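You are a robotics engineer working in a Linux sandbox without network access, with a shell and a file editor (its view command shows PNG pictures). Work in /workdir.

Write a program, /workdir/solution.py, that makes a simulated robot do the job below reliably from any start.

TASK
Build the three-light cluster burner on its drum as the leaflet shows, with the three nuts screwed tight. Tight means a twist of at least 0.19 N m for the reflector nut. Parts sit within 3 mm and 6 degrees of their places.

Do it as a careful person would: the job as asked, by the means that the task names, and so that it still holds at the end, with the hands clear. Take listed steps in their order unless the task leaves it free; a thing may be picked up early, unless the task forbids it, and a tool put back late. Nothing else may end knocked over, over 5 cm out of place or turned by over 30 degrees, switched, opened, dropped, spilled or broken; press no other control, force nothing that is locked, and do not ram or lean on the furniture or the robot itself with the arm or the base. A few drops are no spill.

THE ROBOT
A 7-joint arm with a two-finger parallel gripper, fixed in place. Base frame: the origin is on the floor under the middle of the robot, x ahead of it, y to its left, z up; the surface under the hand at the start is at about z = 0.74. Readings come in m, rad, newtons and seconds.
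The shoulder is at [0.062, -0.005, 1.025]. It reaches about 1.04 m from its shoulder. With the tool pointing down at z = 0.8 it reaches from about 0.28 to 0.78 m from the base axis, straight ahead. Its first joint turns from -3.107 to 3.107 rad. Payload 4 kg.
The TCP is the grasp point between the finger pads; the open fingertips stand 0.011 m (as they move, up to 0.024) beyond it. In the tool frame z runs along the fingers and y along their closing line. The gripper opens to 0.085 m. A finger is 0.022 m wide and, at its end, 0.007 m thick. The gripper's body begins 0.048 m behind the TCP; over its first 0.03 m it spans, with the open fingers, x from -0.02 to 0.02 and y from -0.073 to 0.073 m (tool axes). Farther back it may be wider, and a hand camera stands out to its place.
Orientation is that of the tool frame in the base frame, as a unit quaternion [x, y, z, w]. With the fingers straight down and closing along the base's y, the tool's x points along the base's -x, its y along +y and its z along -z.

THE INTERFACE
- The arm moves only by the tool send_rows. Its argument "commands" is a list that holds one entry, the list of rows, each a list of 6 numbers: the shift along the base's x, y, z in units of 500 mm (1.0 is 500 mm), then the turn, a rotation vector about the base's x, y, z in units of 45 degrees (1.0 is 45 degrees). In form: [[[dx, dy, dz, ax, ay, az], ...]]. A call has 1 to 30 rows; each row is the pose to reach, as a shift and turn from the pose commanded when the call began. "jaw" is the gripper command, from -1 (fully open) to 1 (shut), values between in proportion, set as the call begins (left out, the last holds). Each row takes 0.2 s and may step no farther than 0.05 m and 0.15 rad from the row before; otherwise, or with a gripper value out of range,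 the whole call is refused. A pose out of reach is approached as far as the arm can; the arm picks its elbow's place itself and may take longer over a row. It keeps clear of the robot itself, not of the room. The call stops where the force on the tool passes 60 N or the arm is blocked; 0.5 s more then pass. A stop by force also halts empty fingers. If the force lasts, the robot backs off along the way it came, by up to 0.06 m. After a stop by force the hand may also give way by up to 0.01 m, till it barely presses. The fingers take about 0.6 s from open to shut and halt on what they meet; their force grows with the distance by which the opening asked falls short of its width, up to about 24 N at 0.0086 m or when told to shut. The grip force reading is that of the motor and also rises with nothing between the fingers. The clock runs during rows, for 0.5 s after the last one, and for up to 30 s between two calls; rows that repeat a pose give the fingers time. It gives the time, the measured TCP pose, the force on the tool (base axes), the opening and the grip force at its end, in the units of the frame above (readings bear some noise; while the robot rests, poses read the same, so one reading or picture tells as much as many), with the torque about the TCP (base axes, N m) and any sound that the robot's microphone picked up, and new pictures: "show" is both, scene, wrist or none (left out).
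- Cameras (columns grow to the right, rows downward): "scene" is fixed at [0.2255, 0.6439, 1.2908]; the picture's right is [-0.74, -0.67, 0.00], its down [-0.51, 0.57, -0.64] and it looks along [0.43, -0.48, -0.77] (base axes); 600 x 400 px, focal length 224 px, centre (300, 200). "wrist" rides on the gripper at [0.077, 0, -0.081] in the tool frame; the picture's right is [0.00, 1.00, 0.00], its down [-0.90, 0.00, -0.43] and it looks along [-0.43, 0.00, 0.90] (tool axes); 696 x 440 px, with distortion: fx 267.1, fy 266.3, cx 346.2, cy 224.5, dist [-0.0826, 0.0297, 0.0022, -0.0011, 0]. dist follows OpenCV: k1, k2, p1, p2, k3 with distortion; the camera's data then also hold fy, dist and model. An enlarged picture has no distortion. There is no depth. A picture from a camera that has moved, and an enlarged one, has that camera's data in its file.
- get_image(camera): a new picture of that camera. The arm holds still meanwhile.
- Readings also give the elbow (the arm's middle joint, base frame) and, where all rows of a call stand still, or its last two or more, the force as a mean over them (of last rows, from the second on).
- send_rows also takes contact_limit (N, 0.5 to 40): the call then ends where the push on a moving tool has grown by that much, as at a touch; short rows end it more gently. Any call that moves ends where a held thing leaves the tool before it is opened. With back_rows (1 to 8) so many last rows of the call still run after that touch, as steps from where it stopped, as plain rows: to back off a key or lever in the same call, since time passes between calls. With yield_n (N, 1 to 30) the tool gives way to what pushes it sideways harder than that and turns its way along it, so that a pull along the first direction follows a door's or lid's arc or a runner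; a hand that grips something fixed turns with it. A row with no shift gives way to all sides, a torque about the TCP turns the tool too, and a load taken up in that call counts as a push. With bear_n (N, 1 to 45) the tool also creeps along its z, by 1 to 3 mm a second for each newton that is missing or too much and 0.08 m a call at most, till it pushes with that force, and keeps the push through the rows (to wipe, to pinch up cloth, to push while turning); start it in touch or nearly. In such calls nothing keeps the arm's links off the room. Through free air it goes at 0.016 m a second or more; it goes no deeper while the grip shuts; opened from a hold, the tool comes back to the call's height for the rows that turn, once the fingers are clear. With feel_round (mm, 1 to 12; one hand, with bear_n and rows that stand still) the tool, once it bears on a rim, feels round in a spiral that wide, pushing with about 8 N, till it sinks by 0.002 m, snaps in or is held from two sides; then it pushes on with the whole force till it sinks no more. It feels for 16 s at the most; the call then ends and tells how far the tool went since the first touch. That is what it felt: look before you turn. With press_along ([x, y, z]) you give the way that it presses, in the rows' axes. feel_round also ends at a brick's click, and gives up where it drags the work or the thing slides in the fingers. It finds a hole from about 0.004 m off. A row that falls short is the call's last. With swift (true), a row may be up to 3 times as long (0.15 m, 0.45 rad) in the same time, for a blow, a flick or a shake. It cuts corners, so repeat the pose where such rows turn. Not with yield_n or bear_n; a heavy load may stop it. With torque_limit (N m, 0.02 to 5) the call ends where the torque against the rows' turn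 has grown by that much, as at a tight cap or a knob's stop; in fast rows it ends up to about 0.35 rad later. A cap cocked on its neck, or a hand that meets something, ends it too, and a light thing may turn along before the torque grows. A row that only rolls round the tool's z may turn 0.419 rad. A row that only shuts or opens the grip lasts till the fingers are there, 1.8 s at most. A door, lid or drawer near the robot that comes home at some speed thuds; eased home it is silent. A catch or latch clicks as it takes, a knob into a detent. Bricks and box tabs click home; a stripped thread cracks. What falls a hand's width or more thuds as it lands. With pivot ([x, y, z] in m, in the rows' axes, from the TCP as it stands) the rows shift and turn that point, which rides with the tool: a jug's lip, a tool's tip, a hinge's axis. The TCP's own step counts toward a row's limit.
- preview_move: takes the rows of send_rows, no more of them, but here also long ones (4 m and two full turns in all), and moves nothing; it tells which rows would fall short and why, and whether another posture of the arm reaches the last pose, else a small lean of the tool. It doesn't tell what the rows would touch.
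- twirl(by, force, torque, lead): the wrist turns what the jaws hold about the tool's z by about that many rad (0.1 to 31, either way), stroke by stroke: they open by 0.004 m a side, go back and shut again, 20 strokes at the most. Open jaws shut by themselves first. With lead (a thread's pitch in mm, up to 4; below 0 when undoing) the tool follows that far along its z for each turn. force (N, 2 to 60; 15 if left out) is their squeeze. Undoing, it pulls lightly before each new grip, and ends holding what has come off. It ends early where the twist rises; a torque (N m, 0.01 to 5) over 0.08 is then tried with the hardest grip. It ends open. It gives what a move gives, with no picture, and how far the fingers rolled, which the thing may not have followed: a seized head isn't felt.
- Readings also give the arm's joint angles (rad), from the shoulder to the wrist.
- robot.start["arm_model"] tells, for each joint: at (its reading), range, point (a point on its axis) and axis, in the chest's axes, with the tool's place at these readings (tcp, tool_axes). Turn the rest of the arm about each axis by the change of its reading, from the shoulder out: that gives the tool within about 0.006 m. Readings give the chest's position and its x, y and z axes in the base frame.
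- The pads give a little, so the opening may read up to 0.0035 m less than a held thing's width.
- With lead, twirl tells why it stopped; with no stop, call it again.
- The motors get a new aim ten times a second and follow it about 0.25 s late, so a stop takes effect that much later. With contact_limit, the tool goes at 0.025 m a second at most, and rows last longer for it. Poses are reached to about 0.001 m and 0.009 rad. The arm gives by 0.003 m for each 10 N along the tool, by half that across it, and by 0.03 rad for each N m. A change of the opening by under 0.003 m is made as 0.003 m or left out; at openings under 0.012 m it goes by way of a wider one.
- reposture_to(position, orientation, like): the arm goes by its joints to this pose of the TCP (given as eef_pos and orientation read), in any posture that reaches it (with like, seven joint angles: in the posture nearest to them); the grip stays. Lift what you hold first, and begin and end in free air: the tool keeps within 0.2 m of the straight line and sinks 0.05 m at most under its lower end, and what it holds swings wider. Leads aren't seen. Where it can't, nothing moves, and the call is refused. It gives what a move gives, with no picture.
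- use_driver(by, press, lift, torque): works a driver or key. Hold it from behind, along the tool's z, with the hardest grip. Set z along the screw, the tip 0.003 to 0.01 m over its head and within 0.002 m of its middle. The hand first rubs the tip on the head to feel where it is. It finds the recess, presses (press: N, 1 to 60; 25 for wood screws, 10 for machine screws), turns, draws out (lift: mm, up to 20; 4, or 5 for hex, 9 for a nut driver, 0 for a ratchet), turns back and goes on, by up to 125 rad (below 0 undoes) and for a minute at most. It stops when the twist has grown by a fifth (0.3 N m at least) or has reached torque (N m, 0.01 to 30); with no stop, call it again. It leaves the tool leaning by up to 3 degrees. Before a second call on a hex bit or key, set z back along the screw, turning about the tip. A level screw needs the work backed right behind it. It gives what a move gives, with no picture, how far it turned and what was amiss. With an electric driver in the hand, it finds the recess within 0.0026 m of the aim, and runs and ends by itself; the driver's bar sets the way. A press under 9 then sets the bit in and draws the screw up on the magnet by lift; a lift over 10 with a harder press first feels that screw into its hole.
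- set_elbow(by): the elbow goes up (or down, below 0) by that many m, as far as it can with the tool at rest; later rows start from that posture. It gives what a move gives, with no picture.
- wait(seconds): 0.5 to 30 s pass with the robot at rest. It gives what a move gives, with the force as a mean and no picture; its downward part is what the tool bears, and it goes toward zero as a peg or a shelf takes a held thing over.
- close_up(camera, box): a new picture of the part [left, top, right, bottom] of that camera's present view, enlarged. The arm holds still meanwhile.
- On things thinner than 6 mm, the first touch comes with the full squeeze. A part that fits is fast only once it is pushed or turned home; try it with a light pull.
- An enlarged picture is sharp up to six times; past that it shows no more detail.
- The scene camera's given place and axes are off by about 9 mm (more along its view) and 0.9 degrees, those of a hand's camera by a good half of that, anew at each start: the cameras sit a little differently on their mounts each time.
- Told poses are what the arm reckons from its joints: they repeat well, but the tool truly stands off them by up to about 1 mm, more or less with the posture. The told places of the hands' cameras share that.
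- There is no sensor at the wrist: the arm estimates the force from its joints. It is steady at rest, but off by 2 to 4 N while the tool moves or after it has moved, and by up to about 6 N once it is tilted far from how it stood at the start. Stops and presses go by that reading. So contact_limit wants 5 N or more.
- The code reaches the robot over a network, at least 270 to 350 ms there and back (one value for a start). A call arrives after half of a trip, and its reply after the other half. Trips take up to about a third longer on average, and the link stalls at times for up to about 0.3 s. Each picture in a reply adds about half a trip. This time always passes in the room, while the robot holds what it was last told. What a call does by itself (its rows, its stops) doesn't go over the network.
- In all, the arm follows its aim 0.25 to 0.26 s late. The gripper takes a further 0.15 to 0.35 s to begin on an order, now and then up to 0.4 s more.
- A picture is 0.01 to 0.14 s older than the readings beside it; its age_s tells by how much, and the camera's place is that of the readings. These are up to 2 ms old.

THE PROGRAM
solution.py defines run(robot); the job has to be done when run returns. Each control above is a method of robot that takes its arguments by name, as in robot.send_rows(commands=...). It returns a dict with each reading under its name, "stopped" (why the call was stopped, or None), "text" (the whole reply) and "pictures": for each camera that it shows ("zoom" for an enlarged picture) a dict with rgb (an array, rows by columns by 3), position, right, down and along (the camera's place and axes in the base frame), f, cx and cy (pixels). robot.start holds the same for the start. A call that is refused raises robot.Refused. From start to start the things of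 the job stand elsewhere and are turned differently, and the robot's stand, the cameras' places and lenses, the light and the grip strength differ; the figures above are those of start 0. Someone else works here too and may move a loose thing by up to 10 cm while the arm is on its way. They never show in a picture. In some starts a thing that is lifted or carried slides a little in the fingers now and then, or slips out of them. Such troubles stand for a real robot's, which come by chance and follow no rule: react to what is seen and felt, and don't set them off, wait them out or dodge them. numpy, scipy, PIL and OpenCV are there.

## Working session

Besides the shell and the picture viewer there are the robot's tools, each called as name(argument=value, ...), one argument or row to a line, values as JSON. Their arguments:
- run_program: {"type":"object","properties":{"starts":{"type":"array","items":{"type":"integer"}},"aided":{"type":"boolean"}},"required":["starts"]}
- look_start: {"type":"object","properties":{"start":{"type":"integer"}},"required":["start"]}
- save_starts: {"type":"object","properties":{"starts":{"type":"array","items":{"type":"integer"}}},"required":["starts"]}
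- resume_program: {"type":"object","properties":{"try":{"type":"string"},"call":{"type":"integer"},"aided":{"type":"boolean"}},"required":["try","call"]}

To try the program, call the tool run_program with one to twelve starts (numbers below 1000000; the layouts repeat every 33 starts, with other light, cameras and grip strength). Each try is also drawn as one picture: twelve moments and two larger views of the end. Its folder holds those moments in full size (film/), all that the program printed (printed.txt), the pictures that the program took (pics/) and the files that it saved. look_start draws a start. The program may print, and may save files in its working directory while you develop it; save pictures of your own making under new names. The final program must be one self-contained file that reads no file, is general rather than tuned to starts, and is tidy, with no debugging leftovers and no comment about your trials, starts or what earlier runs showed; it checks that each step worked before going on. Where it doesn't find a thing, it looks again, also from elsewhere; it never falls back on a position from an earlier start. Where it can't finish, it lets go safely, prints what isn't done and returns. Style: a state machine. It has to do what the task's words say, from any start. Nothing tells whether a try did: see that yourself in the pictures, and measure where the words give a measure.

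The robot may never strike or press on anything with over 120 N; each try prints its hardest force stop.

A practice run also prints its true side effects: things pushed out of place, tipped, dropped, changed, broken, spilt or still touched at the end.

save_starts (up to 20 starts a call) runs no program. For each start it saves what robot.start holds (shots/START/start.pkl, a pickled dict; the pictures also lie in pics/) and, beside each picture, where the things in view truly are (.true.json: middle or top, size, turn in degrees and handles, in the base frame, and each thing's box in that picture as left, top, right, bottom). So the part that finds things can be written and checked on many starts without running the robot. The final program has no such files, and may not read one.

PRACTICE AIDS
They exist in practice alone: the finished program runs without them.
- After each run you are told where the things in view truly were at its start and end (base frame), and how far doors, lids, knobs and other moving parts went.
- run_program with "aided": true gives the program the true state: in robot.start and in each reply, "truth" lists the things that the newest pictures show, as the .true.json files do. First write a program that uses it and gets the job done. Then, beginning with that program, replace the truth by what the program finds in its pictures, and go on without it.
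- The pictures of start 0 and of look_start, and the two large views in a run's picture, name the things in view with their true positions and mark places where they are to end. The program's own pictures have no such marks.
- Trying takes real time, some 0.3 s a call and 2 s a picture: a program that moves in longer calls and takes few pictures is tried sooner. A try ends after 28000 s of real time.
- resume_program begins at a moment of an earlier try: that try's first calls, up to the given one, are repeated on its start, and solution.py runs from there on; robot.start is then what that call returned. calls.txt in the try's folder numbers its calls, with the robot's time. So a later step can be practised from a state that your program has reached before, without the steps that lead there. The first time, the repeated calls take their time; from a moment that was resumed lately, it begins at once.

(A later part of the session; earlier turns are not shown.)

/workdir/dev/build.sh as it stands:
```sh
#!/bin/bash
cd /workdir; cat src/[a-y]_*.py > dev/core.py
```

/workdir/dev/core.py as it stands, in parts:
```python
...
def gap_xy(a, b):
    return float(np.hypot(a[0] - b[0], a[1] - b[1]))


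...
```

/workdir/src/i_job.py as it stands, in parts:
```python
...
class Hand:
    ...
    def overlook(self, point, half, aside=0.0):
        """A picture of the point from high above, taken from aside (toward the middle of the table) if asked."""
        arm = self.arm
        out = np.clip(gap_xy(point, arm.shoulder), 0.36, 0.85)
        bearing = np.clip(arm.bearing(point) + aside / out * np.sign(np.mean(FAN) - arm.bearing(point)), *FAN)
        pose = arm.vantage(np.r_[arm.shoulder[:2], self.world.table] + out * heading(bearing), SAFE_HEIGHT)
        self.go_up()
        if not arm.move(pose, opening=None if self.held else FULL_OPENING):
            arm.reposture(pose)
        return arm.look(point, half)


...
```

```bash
        again = [t for t in world.loose if t.kind is thing.kind and np.linalg.norm(t.middle - thing.middle) < 0.008]
        if not again:
            return self.retry(self.search if world.missing() else self.choose, "a part is not where it was")
        self.thing = again[0]
        self.grasp = self.planner.choose(self.thing, self.seat if thing.kind is self.seat.kind else None)
        return self.pick if self.grasp else self.retry(self.choose, "there is no room for the fingers")

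    def pick(self):
        arm, hand, thing, grasp = self.arm, self.hand, self.thing, self.grasp
        kind, fingers = thing.kind, grasp.pose.apply(hand_points(grasp.opening))
        top = columns(kind.shape, thing.pose)[:, 2].max() + 0.007 * thing.upright
        above = grasp.pose.shifted(np.clip(top + 0.003 - fingers[:, 2].min(), 0.012, HOVER) * UP)
        if not (hand.travel(grasp.pose.shifted(HOVER * UP), grasp.opening) and arm.settle(above)):
            return self.retry(self.choose, "the hand did not get there")
        if hand.lower(grasp.pose, step=0.004) > 0.004:
            hand.rise(HOVER)
            return self.retry(self.search, "the fingers met something")
        arm.grip(0.0)
        if not kind.width - 0.0045 < arm.opening < grasp.opening - 0.003:
            arm.grip(grasp.opening)
            hand.rise(HOVER)
            return self.retry(self.search, "the fingers did not close on the part")
        self.world.loose.remove(thing)
        if thing.shape is PILOT_IN_HOLDER:
            self.world.loose.append(Thing(HOLDERS, thing.pose, thing.level, sure=True))
        hand.kind, hand.held = kind, centred(kind, arm.pose.inverse() @ grasp.pose @ grasp.held)
        hand.rise(0.045)
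        if hand.empty:
            return self.recover
        return self.carry if kind is self.seat.kind else self.park

    def recover(self):
        """The part has left the fingers."""
        self.last_place = np.r_[self.arm.pose.p[:2], self.world.table]
        self.hand.kind = self.hand.held = None
        return self.retry(self.search, "a part slipped out of the fingers")

    def measure_held(self, view):
        held, score = locate_held(view, self.hand.kind, self.hand.held)
        if score > 0.3:
            self.hand.held = held

    def park(self):
        """Puts the part down on a free spot: to be gripped anew, or out of another's way."""
        arm, hand, kind = self.arm, self.hand, self.hand.kind
        self.measure_held(arm.look(hand.part.apply(kind.shape.height / 2 * UP), max(0.035, kind.shape.height * 0.7, kind.shape.radius)))
        if not self.put_down():
            return self.recover if hand.empty else self.fail("there is no place to put a part down")
        return self.retry(self.choose, f"a {kind.name} was put down for now")

    def put_down(self):
        arm, hand, kind = self.arm, self.hand, self.hand.kind
        pose = self.planner.parking(kind, hand.held)
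        if not (pose and hand.travel(pose.shifted(HOVER * UP)) and arm.settle(pose.shifted(0.014 * UP))):
            return False
        hand.lower(pose.shifted(-0.001 * UP))
        thing = Thing(kind, hand.part, self.world.table + BOARD_HEIGHT, sure=True)
        if thing.upright:
            thing.pose = Pose(np.r_[thing.pose.p[:2], thing.level], swing(thing.pose.axis, UP) @ thing.pose.R)
        self.world.loose.append(thing)
        hand.let_go()
        hand.rise(HOVER)
        return True

    # ---- fitting a part

    def carry(self):
        """Brings the part near its seat and measures both in one picture, until they agree with the plan."""
        arm, hand, world, seat = self.arm, self.hand, self.world, self.seat
        kind = seat.kind
        self.goal = None
        for sighting in range(4):
            before = self.goal
            self.goal = self.planner.seating(seat, hand.held, Obstacles(world), like=before)[1]
            if not self.goal:
                return self.park
            if before and angle_between(before.axis, self.goal.axis) < 0.1 and gap_xy(before.p, self.goal.p) < 0.008:
                break
            back = np.cross(self.goal.R[:, 1], UP) * (0.05 if kind is REFLECTORS else 0.025)
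            if not hand.travel(self.goal.shifted((kind.entry - kind.seat + 0.022) * UP + back)):
                return self.recover if hand.empty else self.retry(self.carry, "the hand did not get to the drum")
            middle = hand.part.apply(kind.shape.height / 2 * UP)
            entry = world.seated(seat).apply((kind.entry - kind.seat) * UP)
            half = {REFLECTORS: 0.09, PILOTS: 0.06}.get(kind, 0.045)
            view = arm.look(middle if kind is REFLECTORS else (middle + entry) / 2, half)
            self.measure_held(view)
            drum, score = locate_burner(view, world, world.drum, [(kind.shape, hand.part)])
            if score < 0.33:
                return self.retry(self.find_burner, "the drum is not where it was")
            world.drum = drum
        return self.insert

    def insert(self):
        """Lowers the part onto its post or into its hole, by touch."""
        arm, hand, kind = self.arm, self.hand, self.seat.kind
        depth = kind.entry - kind.seat
        above = self.goal.shifted((depth + 0.005) * UP)
        arrived = arm.move(above.shifted(0.012 * UP), step=0.02) and arm.settle(above)
        short = hand.lower(self.goal.shifted(-0.003 * UP)) - 0.003 if arrived else depth
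        if arrived and short > depth - 0.004 and self.seat.tries and not hand.empty:
            arm.send([arm.aim] * 5, bear_n=8, feel_round=3, press_along=[0, 0, -1])
            short = hand.lower(Pose(np.r_[arm.pose.p[:2], self.goal.p[2] - 0.003], self.goal.R)) - 0.003
        slack = 0.011 if kind is NUTS else 0.0015
        if arrived and slack < short < depth - 0.0015 and not hand.empty:
            short = hand.lower(arm.aim.shifted(-(short + 0.005) * UP), step=0.001, limit=16) - 0.005
        if hand.empty:
            return self.recover
        if short > slack + 0.001:
            hand.rise(depth - short + 0.02)
            return self.recover if hand.empty else self.retry(self.carry, "it did not go on")
        self.nut_height = hand.part.p[2]
        hand.let_go()
        self.seat.filled = True
        return self.screw if kind is NUTS else self.check

    def screw(self):
        """Runs the nut down its thread and tightens it with the hardest grip."""
        arm, hand = self.arm, self.hand
        pose = self.planner.turning(self.seat, self.nut_height)
        lowest = self.planner.turning(self.seat, self.world.seated(self.seat).p[2]).p[2]
        if angle_between(arm.pose.axis, pose.axis) > 0.08 or arm.pose.p[2] > pose.p[2] + 0.006:
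            hand.rise(0.02)
            hand.travel(pose.shifted(0.035 * UP), NUTS.width + 0.010)
            arm.settle(pose.shifted(0.016 * UP))
            hand.lower(pose)
        else:
            pose = Pose(pose.p, swing(arm.pose.axis, pose.axis) @ arm.pose.R)
        arm.settle(pose)
        for _ in range(6):
            tight = arm.twirl(by=31, force=15, torque=0.3, lead=1.5)
            if arm.pose.p[2] < lowest - 0.0005:
                arm.settle(Pose(np.r_[pose.p[:2], lowest], arm.pose.R))
            if tight:
                break
        arm.twirl(by=1.5, force=60, torque=0.45)
        if not tight:
            print("nut: no rise of the twist was felt")
        return self.check

    def check(self):
        """Draws the hand back and sees whether the part sits on its seat."""
        arm, hand, world, seat = self.arm, self.hand, self.world, self.seat
        kind, left_at = seat.kind, arm.pose
        hand.rise(min(kind.shape.height, 0.03) + 0.02)
        middle = world.seated(seat).apply(0.7 * kind.shape.height * UP)
        for tilt in (None, 0.7):
            if tilt and not hand.travel(arm.vantage(middle, 0.11, tilt), FULL_OPENING):
                break
            view = arm.look(middle, kind.shape.radius + 0.03)
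            height, score = height_on_seat(view, world, seat) or (0.0, 0.0)
            if score > 0.4 and height < (0.006 if kind is PILOTS else 0.002):
                self.sweeps = 0
                return self.choose
        if score < 0.3:
            seat.filled, self.last_place = False, middle
            return self.retry(self.search, "it is not on its seat")
        self.nut_height = world.seated(seat).p[2] + height
        if kind is NUTS:
            return self.retry(self.screw, "it is not screwed down")
        self.goal = left_at.shifted(height * UP)
        return self.retry(self.press_home, "it sits too high")

    def press_home(self):
        arm, hand, kind = self.arm, self.hand, self.seat.kind
        if hand.travel(self.goal.shifted(0.05 * UP), kind.width + 0.010) and hand.lower(self.goal, step=0.004) < 0.004:
            arm.grip(0.0)
            hand.lower(arm.aim.shifted((kind.seat - kind.entry) * UP), step=0.001, limit=18)
            arm.grip(kind.width + 0.008)
        return self.check

    # ---- the end

    def inspect(self):
        """Sees from two sides whether the parts that stand free are all still there."""
        arm, world = self.arm, self.world
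        middle, views = world.drum.apply(0.1 * UP), []
        for side in (0.7, -0.7):
            if self.hand.travel(arm.vantage(middle, 0.12, 0.6, side), FULL_OPENING):
                views.append(arm.look(middle, 0.08))
        for seat in (s for s in world.seats if s.kind in (PILOTS, MANTLES)):
            scores = [found[1] for view in views if (found := height_on_seat(view, world, seat))]
            if scores and max(scores) < 0.3:
                self.seat, seat.filled, self.last_place = seat, False, middle
                return self.retry(self.search, "it is no longer on its seat")
        return self.withdraw

    def withdraw(self):
        if self.hand.held and not self.hand.empty:
            self.put_down()
        self.hand.go_up()
        if self.trouble:
            left = [f"{self.world.wanted(kind)} x {kind.name}" for kind in ORDER if self.world.wanted(kind)]
            print(f"Stopped: {self.trouble}. Not fitted: {', '.join(left) or 'nothing, but the last part is not home'}.")
        else:
            print("The burner is built.")


def run(robot):
    Job(robot).run()
E
python - <<'E'
s=open('/workdir/src/f_plan.py').read()
s=s.replace('''def flipped(thing):''','''def centred(kind, held):
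    """The part as the closing pads leave it: midway between them and square to them."""
    middle = held.apply(UP * np.mean(kind.band))
    return held.turned(swing(held.axis, held.axis * [1, 0, 1]), middle).shifted([0, -middle[1], 0])


def flipped(thing):''')
open('/workdir/src/f_plan.py','w').write(s)
E
cat > dev/hooks.py <<'E'


# ---------------- development hooks
import pickle as _pk, time as _tm
def _mm(v): return np.round(np.asarray(v,float)*1e3,1).tolist()
class _Rec:
    def __init__(s,r): s.r=r; s.D=[]; s.tag=''; s.n=0; s.job=None; s.log=open('log.txt','w')
    def p(s,*a): print(*a,file=s.log,flush=True)
    def __getattr__(s,k):
        f=getattr(s.r,k)
        if k in('start','Refused'): return f
        def g(**a):
            try: r=f(**a)
            except s.r.Refused as e: s.p('   REFUSED',k,str(e)[:200]); s.n+=1; raise
            s.n+=1
            if k=='close_up':
                import copy
                j=s.job; pic=dict(r['pictures']['zoom']); pic['rgb']=cv2.imencode('.png',pic['rgb'])[1]
                s.D.append(dict(tag=s.tag,pic=pic,opening=j.arm.opening,truth=r.get('truth'),n=s.n,mount=(j.arm.mount.p,j.arm.mount.R),state=_dump(j)))
            elif k=='twirl': s.p('   twirl',s.n,'t%.0f'%r['time'],a,'z',_mm(r['eef_pos'][2]-s.job.world.table-fingertip(0.026)),r['stopped'],[x for x in r['text'].split('\n') if 'roll' in x or 'sound' in x or 'stroke' in x],np.round(r['joint angles'],1).tolist())
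            elif r.get('stopped') or 'out of reach' in r['text'] or 'sound' in r['text'] or 'feel_round' in a:
                s.p('   call',s.n,k,{x:y for x,y in a.items() if x!='commands'},'|',[x for x in r['text'].split('\n') if not x.startswith(('eef_pos','orientation','elbow','chest','moment'))])
            return r
        return g
def _dump(j):
    P=lambda q: q and (q.p,q.R)
    w=j.world
    return dict(table=w.table,drum=P(w.drum),boards=[(P(b.pose),b.half) for b in w.boards],loose=[(t.kind.name,P(t.pose),t.level,t.score,t.sure) for t in w.loose],
        filled=[s.filled for s in w.seats],seat=j.seat and w.seats.index(j.seat),held=P(j.hand.held),kind=j.hand.kind and j.hand.kind.name,thing=j.thing and (j.thing.kind.name,P(j.thing.pose)))
def _wrap(name,fmt,R):
    f=globals()[name]
    def g(*a,**k):
        r=f(*a,**k); R.p('   '+name,fmt(r,*a)); return r
    globals()[name]=g
def run(robot):
    R=_Rec(robot); j=R.job=Job(R)
    _wrap('locate_held',lambda r,v,k,h:(_mm(r[0].p-h.p),np.round(np.degrees(turn_of(r[0].R@h.R.T)),1).tolist(),round(r[1],2),'open',_mm(j.arm.opening)),R)
    _wrap('locate_burner',lambda r,v,w,d,*a:(_mm(r[0].p-d.p),round(float(np.degrees(turn_of(r[0].R@d.R.T))[2]),1),round(r[1],2)),R)
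    _wrap('height_on_seat',lambda r,*a:r and (_mm(r[0]),round(r[1],2)),R)
    low=j.hand.lower
    def lower(q,**k):
        r=low(q,**k); R.p('   lower',k,'short',_mm(r),'xy',_mm((j.arm.pose.p-q.p)[:2]),'F',j.arm.reading['force']); return r
    j.hand.lower=lower
    ob=Finder.observe
    def observe(f,wanted=None):
        old=list(f.world.loose); t0=_tm.process_time(); ob(f,wanted); new=[t for t in f.world.loose if t not in old]
        R.p('   observe %.0fs'%(_tm.process_time()-t0),'gone',len([t for t in old if t not in f.world.loose]),[(t.kind.name[:6],np.round(t.middle*1e3).astype(int).tolist(),'' if t.upright else 'tilt%.0f'%np.degrees(np.arccos(t.pose.axis[2])),round(float(t.score),2),'' if t.sure else '?') for t in new],wanted and new and _mm(min((t.middle-wanted.middle for t in new),key=np.linalg.norm)))
    Finder.observe=observe
    state=j.get_ready
    try:
        while state:
            R.tag=state.__name__
            x=''
            if R.tag=='pick': x='%s at %s lean %.0f tilt %.0f open %.0f cost %.1f'%(j.thing.kind.name,_mm(j.thing.middle),np.degrees(lean_of(j.grasp.held)),np.degrees(np.arcsin(j.grasp.pose.R[2,0])),j.grasp.opening*1e3,j.grasp.cost)
            if R.tag=='take_stock' and j.world.drum: x='mount %s drum %s boards %s'%(_mm(j.arm.mount.p),_mm(j.world.drum.p),[(_mm(b.pose.p[:2]),_mm(b.half)) for b in j.world.boards])
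            R.p(R.tag,'n',R.n,'t%.0f'%j.arm.reading['time'],np.round(j.arm.reading['joint angles'],1).tolist() if R.tag in('pick','insert','choose') else '',x)
            if STOP_AT(j,R.tag): break
            state=state()
    finally: _pk.dump(R.D,open('views.pkl','wb'))
STOP_AT=lambda j,tag: False
E
cat > dev/mk.sh <<'E'
#!/bin/bash
# dev/mk.sh [extra python line] : solution.py with development hooks
cd /workdir; dev/build.sh; cat dev/core.py dev/hooks.py > solution.py; [ -n "$1" ] && echo "$1" >> solution.py; python -c "import solution"
E
chmod +x dev/mk.sh; dev/mk.sh; cd dev; cat > cov.py <<'E'
from f0 import *
arm=Arm(Fake(0)); ims=[]
for out,around,aside in SWEEPS:
    X,Y=np.meshgrid(np.arange(0.2,0.95,0.005),np.arange(-0.4,1.1,0.005),indexing='ij'); cnt=np.zeros(X.shape,int)
    for r,b in TILES:
        point=np.r_[arm.shoulder[:2],0.75]+(r+out)*heading(b+around)
        o=np.clip(gap_xy(point,arm.shoulder),0.36,0.85); be=np.clip(arm.bearing(point)+aside/o*np.sign(np.mean(FAN)-arm.bearing(point)),*FAN)
        q=arm.vantage(np.r_[arm.shoulder[:2],0.74]+o*heading(be),SAFE_HEIGHT); cam=q@CAMERA_IN_TOOL
        c=cam.local(point); ext=np.array([696,440])*np.clip(267*0.155/c[2]/440,1/12,.48); mid=np.clip(np.array([346,224])+267*c[:2]/c[2],ext,np.array([696,440])-ext)
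        ok=np.ones(X.shape,bool)
        for z in (0.74,0.79):
            L=cam.local(np.dstack([X,Y,np.full(X.shape,z)])); u=np.array([346,224])+267*L[...,:2]/L[...,2:]
            ok&=(np.abs(u-mid)<ext-267*0.016/L[...,2:]).all(-1)&(L[...,1]/L[...,2]<0.1)
        cnt+=ok
        if out==0: print(q.p.round(2),'tilt %.2f'%np.arcsin(q.R[2,0]),'dist %.2f'%c[2])
    im=np.uint8(np.dstack([cnt*70]*3).clip(0,255))
    for n in range(33):
        for t in shot_truth(n):
            if t['name'] in NAMES: im[int((t['centre'][0]-.2)/.005),int((t['centre'][1]+.4)/.005)]=(0,0,255)
    ims.append(cv2.resize(im[::-1,::-1],None,fx=2,fy=2,interpolation=0))
mont(ims,3,'/workdir/tmp/m.png')
E
python cov.py
```

```text
[ 0.58 -0.13  1.06] tilt 0.25 dist 0.40
[ 0.36 -0.08  1.06] tilt 0.25 dist 0.40
[0.35 0.09 1.06] tilt 0.25 dist 0.40
[0.28 0.28 1.06] tilt 0.25 dist 0.40
[0.58 0.13 1.06] tilt 0.25 dist 0.40
[0.47 0.36 1.06] tilt 0.25 dist 0.40
[0.26 0.52 1.06] tilt 0.25 dist 0.40
[0.36 0.67 1.06] tilt 0.35 dist 0.41
[0.6  0.5  1.06] tilt 0.35 dist 0.41
```

View /workdir/tmp/m.png

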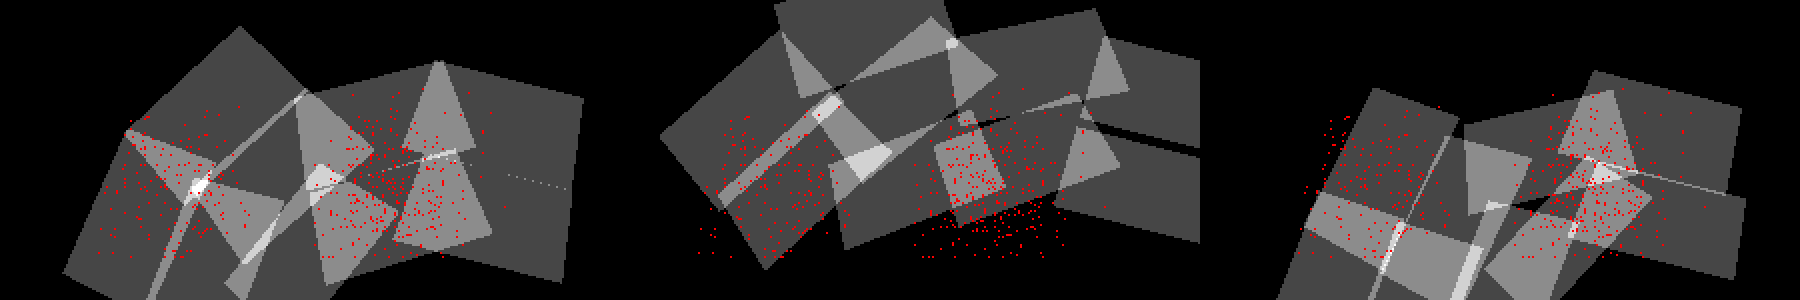

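```bash
cd /workdir && python - <<'E'
s=open('src/i_job.py').read()
old=s[s.index("TILES ="):s.index("TRIES =")]
s=s.replace(old,'''TILES = [(0.55, -0.3), (0.37, -0.35), (0.37, 0.3), (0.40, 0.9), (0.57, 1.2), (0.56, 0.75), (0.55, 0.25), (0.72, -0.1),
         (0.72, 0.35), (0.73, 0.78), (0.74, 1.2), (0.89, 1.15), (0.89, 0.8)]    # as distance and bearing
SWEEPS = [(0.0, 0.0, 0.0), (0.08, -0.2, 0.15), (-0.06, 0.2, -0.12)]     # farther out, farther round, seen from aside
''')
s=s.replace("out = np.clip(gap_xy(point, arm.shoulder), 0.36, 0.85)","out = np.clip(gap_xy(point, arm.shoulder), 0.36, 0.78)")
open('src/i_job.py','w').write(s)
E
dev/mk.sh "STOP_AT=lambda j,tag: sum(s.filled for s in j.world.seats)>=2 and tag=='choose'"
```

```text
(no output)
```

run_program(
  starts=[2,3],
  aided=true,
)

```text
start 2: the program ran to its end; ended at 217 s after 85 calls; force stops 0; side effects: none; picture: runs/014_start2/film.png
truly, at the start (base frame, m): cluster drum middle [0.612, 0.377, 0.78], turned 92.0 degrees; spacer sleeve middle [0.538, 0.709, 0.76], turned -16.0 degrees; clay nozzle middle [0.633, 0.22, 0.766], turned -89.0 degrees; round mantle middle [0.583, 0.095, 0.77], turned -70.0 degrees; spacer sleeve middle [0.46, 0.572, 0.76], turned -112.0 degrees; clay nozzle middle [0.63, 0.185, 0.766], turned -105.0 degrees; round mantle middle [0.675, 0.12, 0.77], turned -90.0 degrees; spacer sleeve middle [0.497, 0.573, 0.76], turned -102.0 degrees; clay nozzle middle [0.528, 0.03, 0.766], turned 72.0 degrees; round mantle middle [0.599, 0.038, 0.77], turned -29.0 degrees; enamel reflector middle [0.606, 0.601, 0.762], turned -94.0 degrees; pilot tube middle [0.617, 0.735, 0.797], turned -94.0 degrees; reflector nut middle [0.711, 0.216, 0.756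], turned -163.0 degrees; reflector nut middle [0.458, 0.169, 0.756], turned 78.0 degrees; reflector nut middle [0.508, 0.078, 0.756], turned -93.0 degrees; cluster burner parts board middle [0.595, 0.12, 0.745], turned -90.0 degrees
truly, at the end (base frame, m): cluster drum middle [0.612, 0.377, 0.78], turned 92.0 degrees; spacer sleeve middle [0.538, 0.709, 0.76], turned -16.0 degrees; clay nozzle middle [0.633, 0.22, 0.766], turned -89.0 degrees; round mantle middle [0.583, 0.095, 0.77], turned -70.0 degrees; spacer sleeve middle [0.637, 0.418, 0.784], turned -99.0 degrees; clay nozzle middle [0.63, 0.185, 0.766], turned -105.0 degrees; round mantle middle [0.675, 0.12, 0.77], turned -90.0 degrees; spacer sleeve middle [0.639, 0.339, 0.784], turned -125.0 degrees; clay nozzle middle [0.528, 0.03, 0.766], turned 72.0 degrees; round mantle middle [0.599, 0.038, 0.77], turned -29.0 degrees; enamel reflector middle [0.606, 0.601, 0.762], turned -94.0 degrees; pilot tube middle [0.617, 0.735, 0.797], turned -94.0 degrees; reflector nut middle [0.711, 0.216, 0.756], turned -163.0 degrees; reflector nut middle [0.458, 0.169, 0.756], turned 78.0 degrees; reflector nut middle [0.508, 0.078, 0.756], turned -93.0 degrees; cluster burner parts board middle [0.595, 0.12, 0.745], turned -90.0 degrees

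start 3: the program ran to its end; ended at 195 s after 81 calls; force stops 0; side effects: none; picture: runs/014_start3/film.png
truly, at the start (base frame, m): cluster drum middle [0.483, 0.354, 0.78], turned -88.0 degrees; spacer sleeve middle [0.601, 0.716, 0.76], turned -163.0 degrees; clay nozzle middle [0.45, 0.209, 0.766], turned -29.0 degrees; round mantle middle [0.539, 0.202, 0.77], turned -168.0 degrees; spacer sleeve middle [0.359, 0.674, 0.76], turned -46.0 degrees; clay nozzle middle [0.394, 0.156, 0.766], turned 177.0 degrees; round mantle middle [0.559, 0.135, 0.77], turned -95.0 degrees; spacer sleeve middle [0.37, 0.534, 0.76], turned 49.0 degrees; clay nozzle middle [0.464, 0.141, 0.766], turned -34.0 degrees; round mantle middle [0.592, 0.078, 0.77], turned 54.0 degrees; enamel reflector middle [0.5, 0.575, 0.762], turned -140.0 degrees; pilot tube middle [0.535, 0.735, 0.797], turned -90.0 degrees; reflector nut middle [0.358, 0.094, 0.756], turned -31.0 degrees; reflector nut middle [0.467, 0.08, 0.756], turned -101.0 degrees; reflector nut middle [0.42, 0.027, 0.756], turned -128.0 degrees; cluster burner parts board middle [0.495, 0.12, 0.745], turned -90.0 degrees
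truly, at the end (base frame, m): cluster drum middle [0.484, 0.354, 0.78], turned -88.0 degrees; spacer sleeve middle [0.601, 0.716, 0.76], turned -163.0 degrees; clay nozzle middle [0.45, 0.209, 0.766], turned -29.0 degrees; round mantle middle [0.539, 0.202, 0.77], turned -168.0 degrees; spacer sleeve middle [0.456, 0.393, 0.784], turned -68.0 degrees; clay nozzle middle [0.394, 0.156, 0.766], turned 177.0 degrees; round mantle middle [0.559, 0.135, 0.77], turned -95.0 degrees; spacer sleeve middle [0.527, 0.356, 0.784], turned 26.0 degrees; round mantle middle [0.592, 0.078, 0.77], turned 54.0 degrees; enamel reflector middle [0.5, 0.575, 0.762], turned -140.0 degrees; pilot tube middle [0.535, 0.735, 0.797], turned -90.0 degrees; reflector nut middle [0.358, 0.094, 0.756], turned -31.0 degrees; cluster burner parts board middle [0.495, 0.64, 0.757], turned -90.0 degrees; cluster burner parts board middle [0.495, 0.12, 0.745], turned -90.0 degrees; cluster burner leaflet middle [0.85, 0.328, 0.873], turned -84.0 degrees
```

```bash
cd /workdir; ls -d runs/* | tail -2; cat $(ls -d runs/* | tail -1)/log.txt | cut -c1-330
```

```text
runs/014_start2
runs/014_start3
get_ready n 0 t0  
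survey n 2 t8  
find_drum n 28 t46  
take_stock n 40 t72  mount [0.5, 6.9, -3.0] drum [480.3, 354.0, 740.0] boards [([495.0, 640.0], [134.0, 139.0]), ([495.0, 120.0], [134.0, 139.0])]
   observe 1s gone 0 [('mantle', [592, 78, 770], '', 0.74, '')] None
   observe 5s gone 0 [('nut', [420, 27, 756], '', 0.88, ''), ('nut', [467, 80, 756], '', 0.84, ''), ('nut', [358, 94, 756], '', 0.76, '')] None
   observe 5s gone 3 [('nut', [467, 80, 756], '', 0.91, ''), ('nut', [420, 27, 756], '', 0.91, ''), ('nozzle', [394, 157, 766], '', 0.86, ''), ('nozzle', [450, 209, 766], '', 0.84, ''), ('nozzle', [465, 141, 766], '', 0.84, ''), ('nut', [358, 94, 756], '', 0.81, '')] None
   observe 6s gone 3 [('nozzle', [395, 156, 766], '', 0.83, ''), ('nozzle', [450, 210, 766], '', 0.83, ''), ('nozzle', [465, 142, 766], '', 0.8, '')] None
   observe 7s gone 0 [('reflec', [500, 576, 762], '', 0.75, ''), ('spacer', [370, 534, 760], '', 0.79, '')] None
   observe 5s gone 2 [('nozzle', [450, 209, 766], '', 0.86, ''), ('mantle', [539, 202, 770], '', 0.82, ''), ('spacer', [370, 534, 760], '', 0.71, '')] None
   observe 3s gone 5 [('nut', [468, 80, 756], '', 0.9, ''), ('nozzle', [464, 142, 766], '', 0.84, ''), ('nozzle', [451, 210, 766], '', 0.82, ''), ('mantle', [560, 136, 770], '', 0.87, ''), ('mantle', [593, 79, 770], '', 0.87, ''), ('mantle', [540, 202, 770], '', 0.82, '')] None
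   observe 2s gone 0 [] None
   observe 6s gone 0 [] None
   observe 5s gone 1 [('reflec', [500, 575, 762], '', 0.77, ''), ('nut', [534, 741, 756], '', 0.43, '?')] None
   observe 4s gone 3 [('reflec', [500, 575, 762], '', 0.77, ''), ('spacer', [359, 674, 760], '', 0.78, ''), ('spacer', [370, 534, 760], '', 0.74, ''), ('mantle', [535, 736, 770], '', 0.51, '?')] None
   observe 5s gone 2 [('spacer', [359, 674, 760], '', 0.8, ''), ('spacer', [601, 717, 760], '', 0.77, ''), ('pilot ', [535, 735, 797], '', 0.69, '')] None
   observe 7s gone 2 [('spacer', [601, 716, 760], '', 0.85, ''), ('pilot ', [535, 735, 797], '', 0.69, '')] None
choose n 40 t72 [0.1, 1.0, -1.2, 1.3, -2.3, -1.4, 0.9] 
approach n 43 t117  
   observe 2s gone 1 [('spacer', [370, 534, 760], '', 0.63, ''), ('nut', [375, 482, 753], 'tilt95', 0.45, '?')] [-0.3, -0.2, 0.0]
pick n 45 t119 [1.0, 0.9, -0.1, 1.1, 0.1, 1.1, -0.1] spacer sleeve at [369.8, 534.2, 760.0] lean -0 tilt 0 open 34 cost 0.1
   lower {'step': 0.004} short 0.2 xy [0.4, -0.2] F [0.8, 0.1, 0.6]
carry n 52 t135  
   locate_held ([-0.3, -0.1, 0.3], [-0.1, 0.2, 0.0], np.float64(0.54), 'open', 19.8)
   locate_burner ([0.2, 0.2, 0.0], -0.0, 0.76)
insert n 54 t138 [0.6, 0.8, -0.0, 1.3, 0.0, 1.1, -0.0] 
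   lower {} short 2.7 xy [-0.2, 0.0] F [1.0, -1.9, 4.4]
check n 60 t153  
   height_on_seat (-0.1, 0.7)
choose n 62 t154 [0.6, 0.8, -0.0, 1.2, 0.0, 1.1, -0.0] 
approach n 62 t154  
   observe 2s gone 1 [('spacer', [359, 674, 760], '', 0.7, '')] [-0.4, -0.3, 0.0]
pick n 64 t159 [1.1, 1.2, -0.1, 0.5, 0.1, 1.4, -0.0] spacer sleeve at [358.8, 674.0, 760.0] lean 6 tilt 6 open 34 cost 0.2
   lower {'step': 0.004} short 0.2 xy [-0.2, 0.1] F [0.5, -0.2, 1.7]
carry n 71 t174  
   locate_held ([0.1, -0.2, 0.3], [0.2, -0.0, 0.0], np.float64(0.64), 'open', 19.8)
   locate_burner ([0.0, -0.2, 0.0], 0.0, 0.81)
insert n 73 t178 [0.7, 0.6, -0.1, 1.6, 0.1, 0.8, -0.1] 
   lower {} short 2.6 xy [0.0, 0.3] F [-0.7, -2.7, 5.2]
check n 79 t193  
   height_on_seat (-0.2, 0.66)
choose n 81 t195 [0.7, 0.7, -0.1, 1.5, 0.1, 0.8, -0.1] 
```

```bash
cd /workdir && dev/mk.sh
```

```text
(no output)
```

run_program(
  starts=[11,24,27,30],
  aided=true,
)

```text
start 11: the program ran to its end; ended at 1441 s after 408 calls; force stops 0; side effects: none; picture: runs/015_start11/film.png
truly, at the start (base frame, m): cluster drum middle [0.598, 0.377, 0.78], turned -21.0 degrees; spacer sleeve middle [0.576, 0.748, 0.76], turned 173.0 degrees; clay nozzle middle [0.498, -0.008, 0.766], turned 160.0 degrees; round mantle middle [0.359, -0.044, 0.753], turned -68.0 degrees; spacer sleeve middle [0.428, 0.609, 0.76], turned -166.0 degrees; clay nozzle middle [0.425, 0.221, 0.766], turned 103.0 degrees; round mantle middle [0.625, 0.146, 0.77], turned 0.0 degrees; spacer sleeve middle [0.511, 0.648, 0.76], turned -153.0 degrees; clay nozzle middle [0.477, 0.126, 0.766], turned -161.0 degrees; round mantle middle [0.665, -0.011, 0.77], turned -128.0 degrees; enamel reflector middle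 [0.613, 0.581, 0.762], turned -10.0 degrees; pilot tube middle [0.614, 0.74, 0.797], turned -94.0 degrees; reflector nut middle [0.419, 0.085, 0.756], turned -91.0 degrees; reflector nut middle [0.56, 0.165, 0.756], turned -176.0 degrees; reflector nut middle [0.462, 0.18, 0.756], turned 33.0 degrees; cluster burner parts board middle [0.545, 0.12, 0.745], turned -90.0 degrees
truly, at the end (base frame, m): cluster drum middle [0.598, 0.377, 0.78], turned -21.0 degrees; round mantle middle [0.552, 0.367, 0.855], turned 18.0 degrees; clay nozzle middle [0.626, 0.339, 0.828], turned 65.0 degrees; round mantle middle [0.614, 0.418, 0.855], turned 21.0 degrees; clay nozzle middle [0.613, 0.417, 0.828], turned -139.0 degrees; round mantle middle [0.626, 0.339, 0.855], turned -132.0 degrees; enamel reflector middle [0.597, 0.374, 0.806], turned -21.0 degrees; pilot tube middle [0.597, 0.374, 0.809], turned -110.0 degrees; reflector nut middle [0.613, 0.417, 0.804], turned -78.0 degrees; reflector nut middle [0.626, 0.338, 0.804], turned 149.0 degrees; reflector nut middle [0.551, 0.367, 0.804], turned 35.0 degrees; cluster burner parts board middle [0.545, 0.12, 0.745], turned -90.0 degrees; cluster burner parts board middle [0.567, 0.649, 0.757], turned -94.0 degrees
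mantle: a mantle was put down for now
The burner is built.

start 24: the program ran to its end; ended at 1385 s after 370 calls; force stops 0; side effects: none; picture: runs/015_start24/film.png
truly, at the start (base frame, m): cluster drum middle [0.473, 0.469, 0.78], turned -103.0 degrees; spacer sleeve middle [0.609, 0.768, 0.75], turned -96.0 degrees; clay nozzle middle [0.489, 0.307, 0.766], turned 81.0 degrees; round mantle middle [0.539, 0.312, 0.77], turned 50.0 degrees; spacer sleeve middle [0.316, 0.851, 0.76], turned 32.0 degrees; clay nozzle middle [0.307, 0.29, 0.766], turned -59.0 degrees; round mantle middle [0.339, 0.219, 0.77], turned 156.0 degrees; spacer sleeve middle [0.321, 0.631, 0.76], turned -59.0 degrees; clay nozzle middle [0.431, 0.18, 0.766], turned 105.0 degrees; round mantle middle [0.578, 0.127, 0.77], turned 113.0 degrees; enamel reflector middle [0.444, 0.725, 0.762], turned -16.0 degrees; pilot tube middle [0.485, 0.835, 0.797], turned -90.0 degrees; reflector nut middle [0.375, 0.268, 0.756], turned 176.0 degrees; reflector nut middle [0.398, 0.223, 0.756], turned -163.0 degrees; reflector nut middle [0.382, 0.136, 0.756], turned 1.0 degrees
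truly, at the end (base frame, m): cluster drum middle [0.473, 0.469, 0.78], turned -103.0 degrees; round mantle middle [0.458, 0.514, 0.855], turned 71.0 degrees; clay nozzle middle [0.457, 0.514, 0.828], turned -47.0 degrees; round mantle middle [0.516, 0.459, 0.855], turned 155.0 degrees; clay nozzle middle [0.515, 0.459, 0.828], turned 103.0 degrees; round mantle middle [0.439, 0.437, 0.855], turned 148.0 degrees; enamel reflector middle [0.47, 0.47, 0.806], turned 16.0 degrees; pilot tube middle [0.47, 0.469, 0.809], turned -105.0 degrees; reflector nut middle [0.457, 0.514, 0.804], turned 151.0 degrees; reflector nut middle [0.438, 0.436, 0.804], turned -163.0 degrees; reflector nut middle [0.515, 0.459, 0.804], turned 8.0 degrees; cluster burner parts board middle [0.445, 0.22, 0.745], turned -90.0 degrees; cluster burner parts board middle [0.445, 0.74, 0.757], turned -90.0 degrees
spacer sleeve: a part slipped out of the fingers
spacer sleeve: a spacer sleeve was put down for now
The burner is built.

start 27: the program ran to its end; ended at 2263 s after 426 calls; force stops 0; side effects: none; picture: runs/015_start27/film.png
truly, at the start (base frame, m): cluster drum middle [0.611, 0.367, 0.78], turned -80.0 degrees; spacer sleeve middle [0.646, 0.774, 0.76], turned -24.0 degrees; clay nozzle middle [0.533, 0.223, 0.766], turned -31.0 degrees; round mantle middle [0.658, 0.201, 0.77], turned -90.0 degrees; spacer sleeve middle [0.523, 0.613, 0.76], turned 132.0 degrees; clay nozzle middle [0.479, 0.093, 0.766], turned -70.0 degrees; round mantle middle [0.658, 0.121, 0.77], turned -90.0 degrees; spacer sleeve middle [0.502, 0.545, 0.76], turned -16.0 degrees; clay nozzle middle [0.525, -0.006, 0.766], turned -77.0 degrees; round mantle middle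 [0.666, -0.127, 0.753], turned -153.0 degrees; enamel reflector middle [0.672, 0.584, 0.762], turned 120.0 degrees; pilot tube middle [0.651, 0.737, 0.797], turned -95.0 degrees; reflector nut middle [0.457, 0.008, 0.756], turned 144.0 degrees; reflector nut middle [0.618, 0.191, 0.756], turned 87.0 degrees; reflector nut middle [0.543, 0.17, 0.756], turned -113.0 degrees; cluster burner parts board middle [0.578, 0.122, 0.745], turned -90.0 degrees
truly, at the end (base frame, m): cluster drum middle [0.637, 0.37, 0.78], turned -81.0 degrees; spacer sleeve middle [0.617, 0.326, 0.784], turned -62.0 degrees; clay nozzle middle [0.533, 0.223, 0.766], turned -31.0 degrees; round mantle middle [0.658, 0.201, 0.77], turned -90.0 degrees; spacer sleeve middle [0.605, 0.405, 0.784], turned 104.0 degrees; clay nozzle middle [0.479, 0.093, 0.766], turned -70.0 degrees; round mantle middle [0.658, 0.121, 0.77], turned -90.0 degrees; clay nozzle middle [0.525, -0.006, 0.766], turned -77.0 degrees; round mantle middle [0.666, -0.127, 0.753], turned -153.0 degrees; enamel reflector middle [0.633, 0.369, 0.806], turned 159.0 degrees; pilot tube middle [0.554, 0.071, 0.758], turned -113.0 degrees; reflector nut middle [0.68, 0.376, 0.816], turned -174.0 degrees; reflector nut middle [0.679, 0.376, 0.804], turned 96.0 degrees; reflector nut middle [0.478, 0.172, 0.756], turned -113.0 degrees; cluster burner parts board middle [0.578, 0.122, 0.745], turned -90.0 degrees
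spacer sleeve: a part slipped out of the fingers
spacer sleeve: a part is not where it was
spacer sleeve: a pilot tube was put down for now
nut: no rise of the twist was felt
nut: it is not on its seat
nut: the drum is not where it was
nut: no rise of the twist was felt
nut: it is not screwed down
nut: no rise of the twist was felt
nut: it is not on its seat
nut: the drum is not where it was
nut: it did not go on
nut: it did not go on
nut: a nut was put down for now
nut: it did not go on
Stopped: it did not go on. Not fitted: 3 x nut, 1 x pilot tube, 3 x nozzle, 3 x mantle.

start 30: the program ran to its end; ended at 1312 s after 342 calls; force stops 0; side effects: none; picture: runs/015_start30/film.png
truly, at the start (base frame, m): cluster drum middle [0.59, 0.324, 0.78], turned -124.0 degrees; spacer sleeve middle [0.505, 0.708, 0.76], turned 48.0 degrees; clay nozzle middle [0.523, -0.004, 0.766], turned -165.0 degrees; round mantle middle [0.409, 0.099, 0.77], turned 95.0 degrees; spacer sleeve middle [0.431, 0.618, 0.76], turned 19.0 degrees; clay nozzle middle [0.531, 0.03, 0.766], turned 173.0 degrees; round mantle middle [0.483, 0.116, 0.77], turned 52.0 degrees; spacer sleeve middle [0.464, 0.542, 0.76], turned 150.0 degrees; clay nozzle middle [0.407, 0.146, 0.766], turned 24.0 degrees; round mantle middle [0.664, -0.052, 0.77], turned 70.0 degrees; enamel reflector middle [0.583, 0.556, 0.762], turned -88.0 degrees; pilot tube middle [0.58, 0.691, 0.797], turned -88.0 degrees; reflector nut middle [0.403, -0.061, 0.753], turned 3.0 degrees; reflector nut middle [0.611, 0.109, 0.756], turned 140.0 degrees; reflector nut middle [0.557, 0.076, 0.756], turned 21.0 degrees; cluster burner parts board middle [0.542, 0.595, 0.757], turned -88.0 degrees
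truly, at the end (base frame, m): cluster drum middle [0.59, 0.324, 0.78], turned -125.0 degrees; round mantle middle [0.626, 0.3, 0.855], turned 82.0 degrees; clay nozzle middle [0.625, 0.299, 0.828], turned 138.0 degrees; round mantle middle [0.592, 0.372, 0.855], turned 77.0 degrees; clay nozzle middle [0.591, 0.372, 0.828], turned 15.0 degrees; round mantle middle [0.546, 0.307, 0.855], turned 107.0 degrees; enamel reflector middle [0.588, 0.326, 0.806], turned -125.0 degrees; pilot tube middle [0.587, 0.326, 0.809], turned -111.0 degrees; reflector nut middle [0.546, 0.307, 0.804], turned -171.0 degrees; reflector nut middle [0.591, 0.372, 0.804], turned 162.0 degrees; reflector nut middle [0.625, 0.3, 0.804], turned 13.0 degrees; cluster burner parts board middle [0.542, 0.595, 0.757], turned -88.0 degrees; cluster burner parts board middle [0.545, 0.07, 0.745], turned -90.0 degrees; cluster burner leaflet middle [0.832, 0.246, 0.873], turned -86.0 degrees
The burner is built.
```

```bash
cd /workdir; for d in runs/015_*; do echo $d; cat $d/printed.txt | cut -c1-200; done
```

```text
runs/015_start11
mantle: a mantle was put down for now
The burner is built.
runs/015_start24
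spacer sleeve: a part slipped out of the fingers
spacer sleeve: a spacer sleeve was put down for now
The burner is built.
runs/015_start27
spacer sleeve: a part slipped out of the fingers
spacer sleeve: a part is not where it was
spacer sleeve: a pilot tube was put down for now
nut: no rise of the twist was felt
nut: it is not on its seat
nut: the drum is not where it was
nut: no rise of the twist was felt
nut: it is not screwed down
nut: no rise of the twist was felt
nut: it is not on its seat
nut: the drum is not where it was
nut: it did not go on
nut: it did not go on
nut: a nut was put down for now
nut: it did not go on
Stopped: it did not go on. Not fitted: 3 x nut, 1 x pilot tube, 3 x nozzle, 3 x mantle.
runs/015_start30
The burner is built.
```

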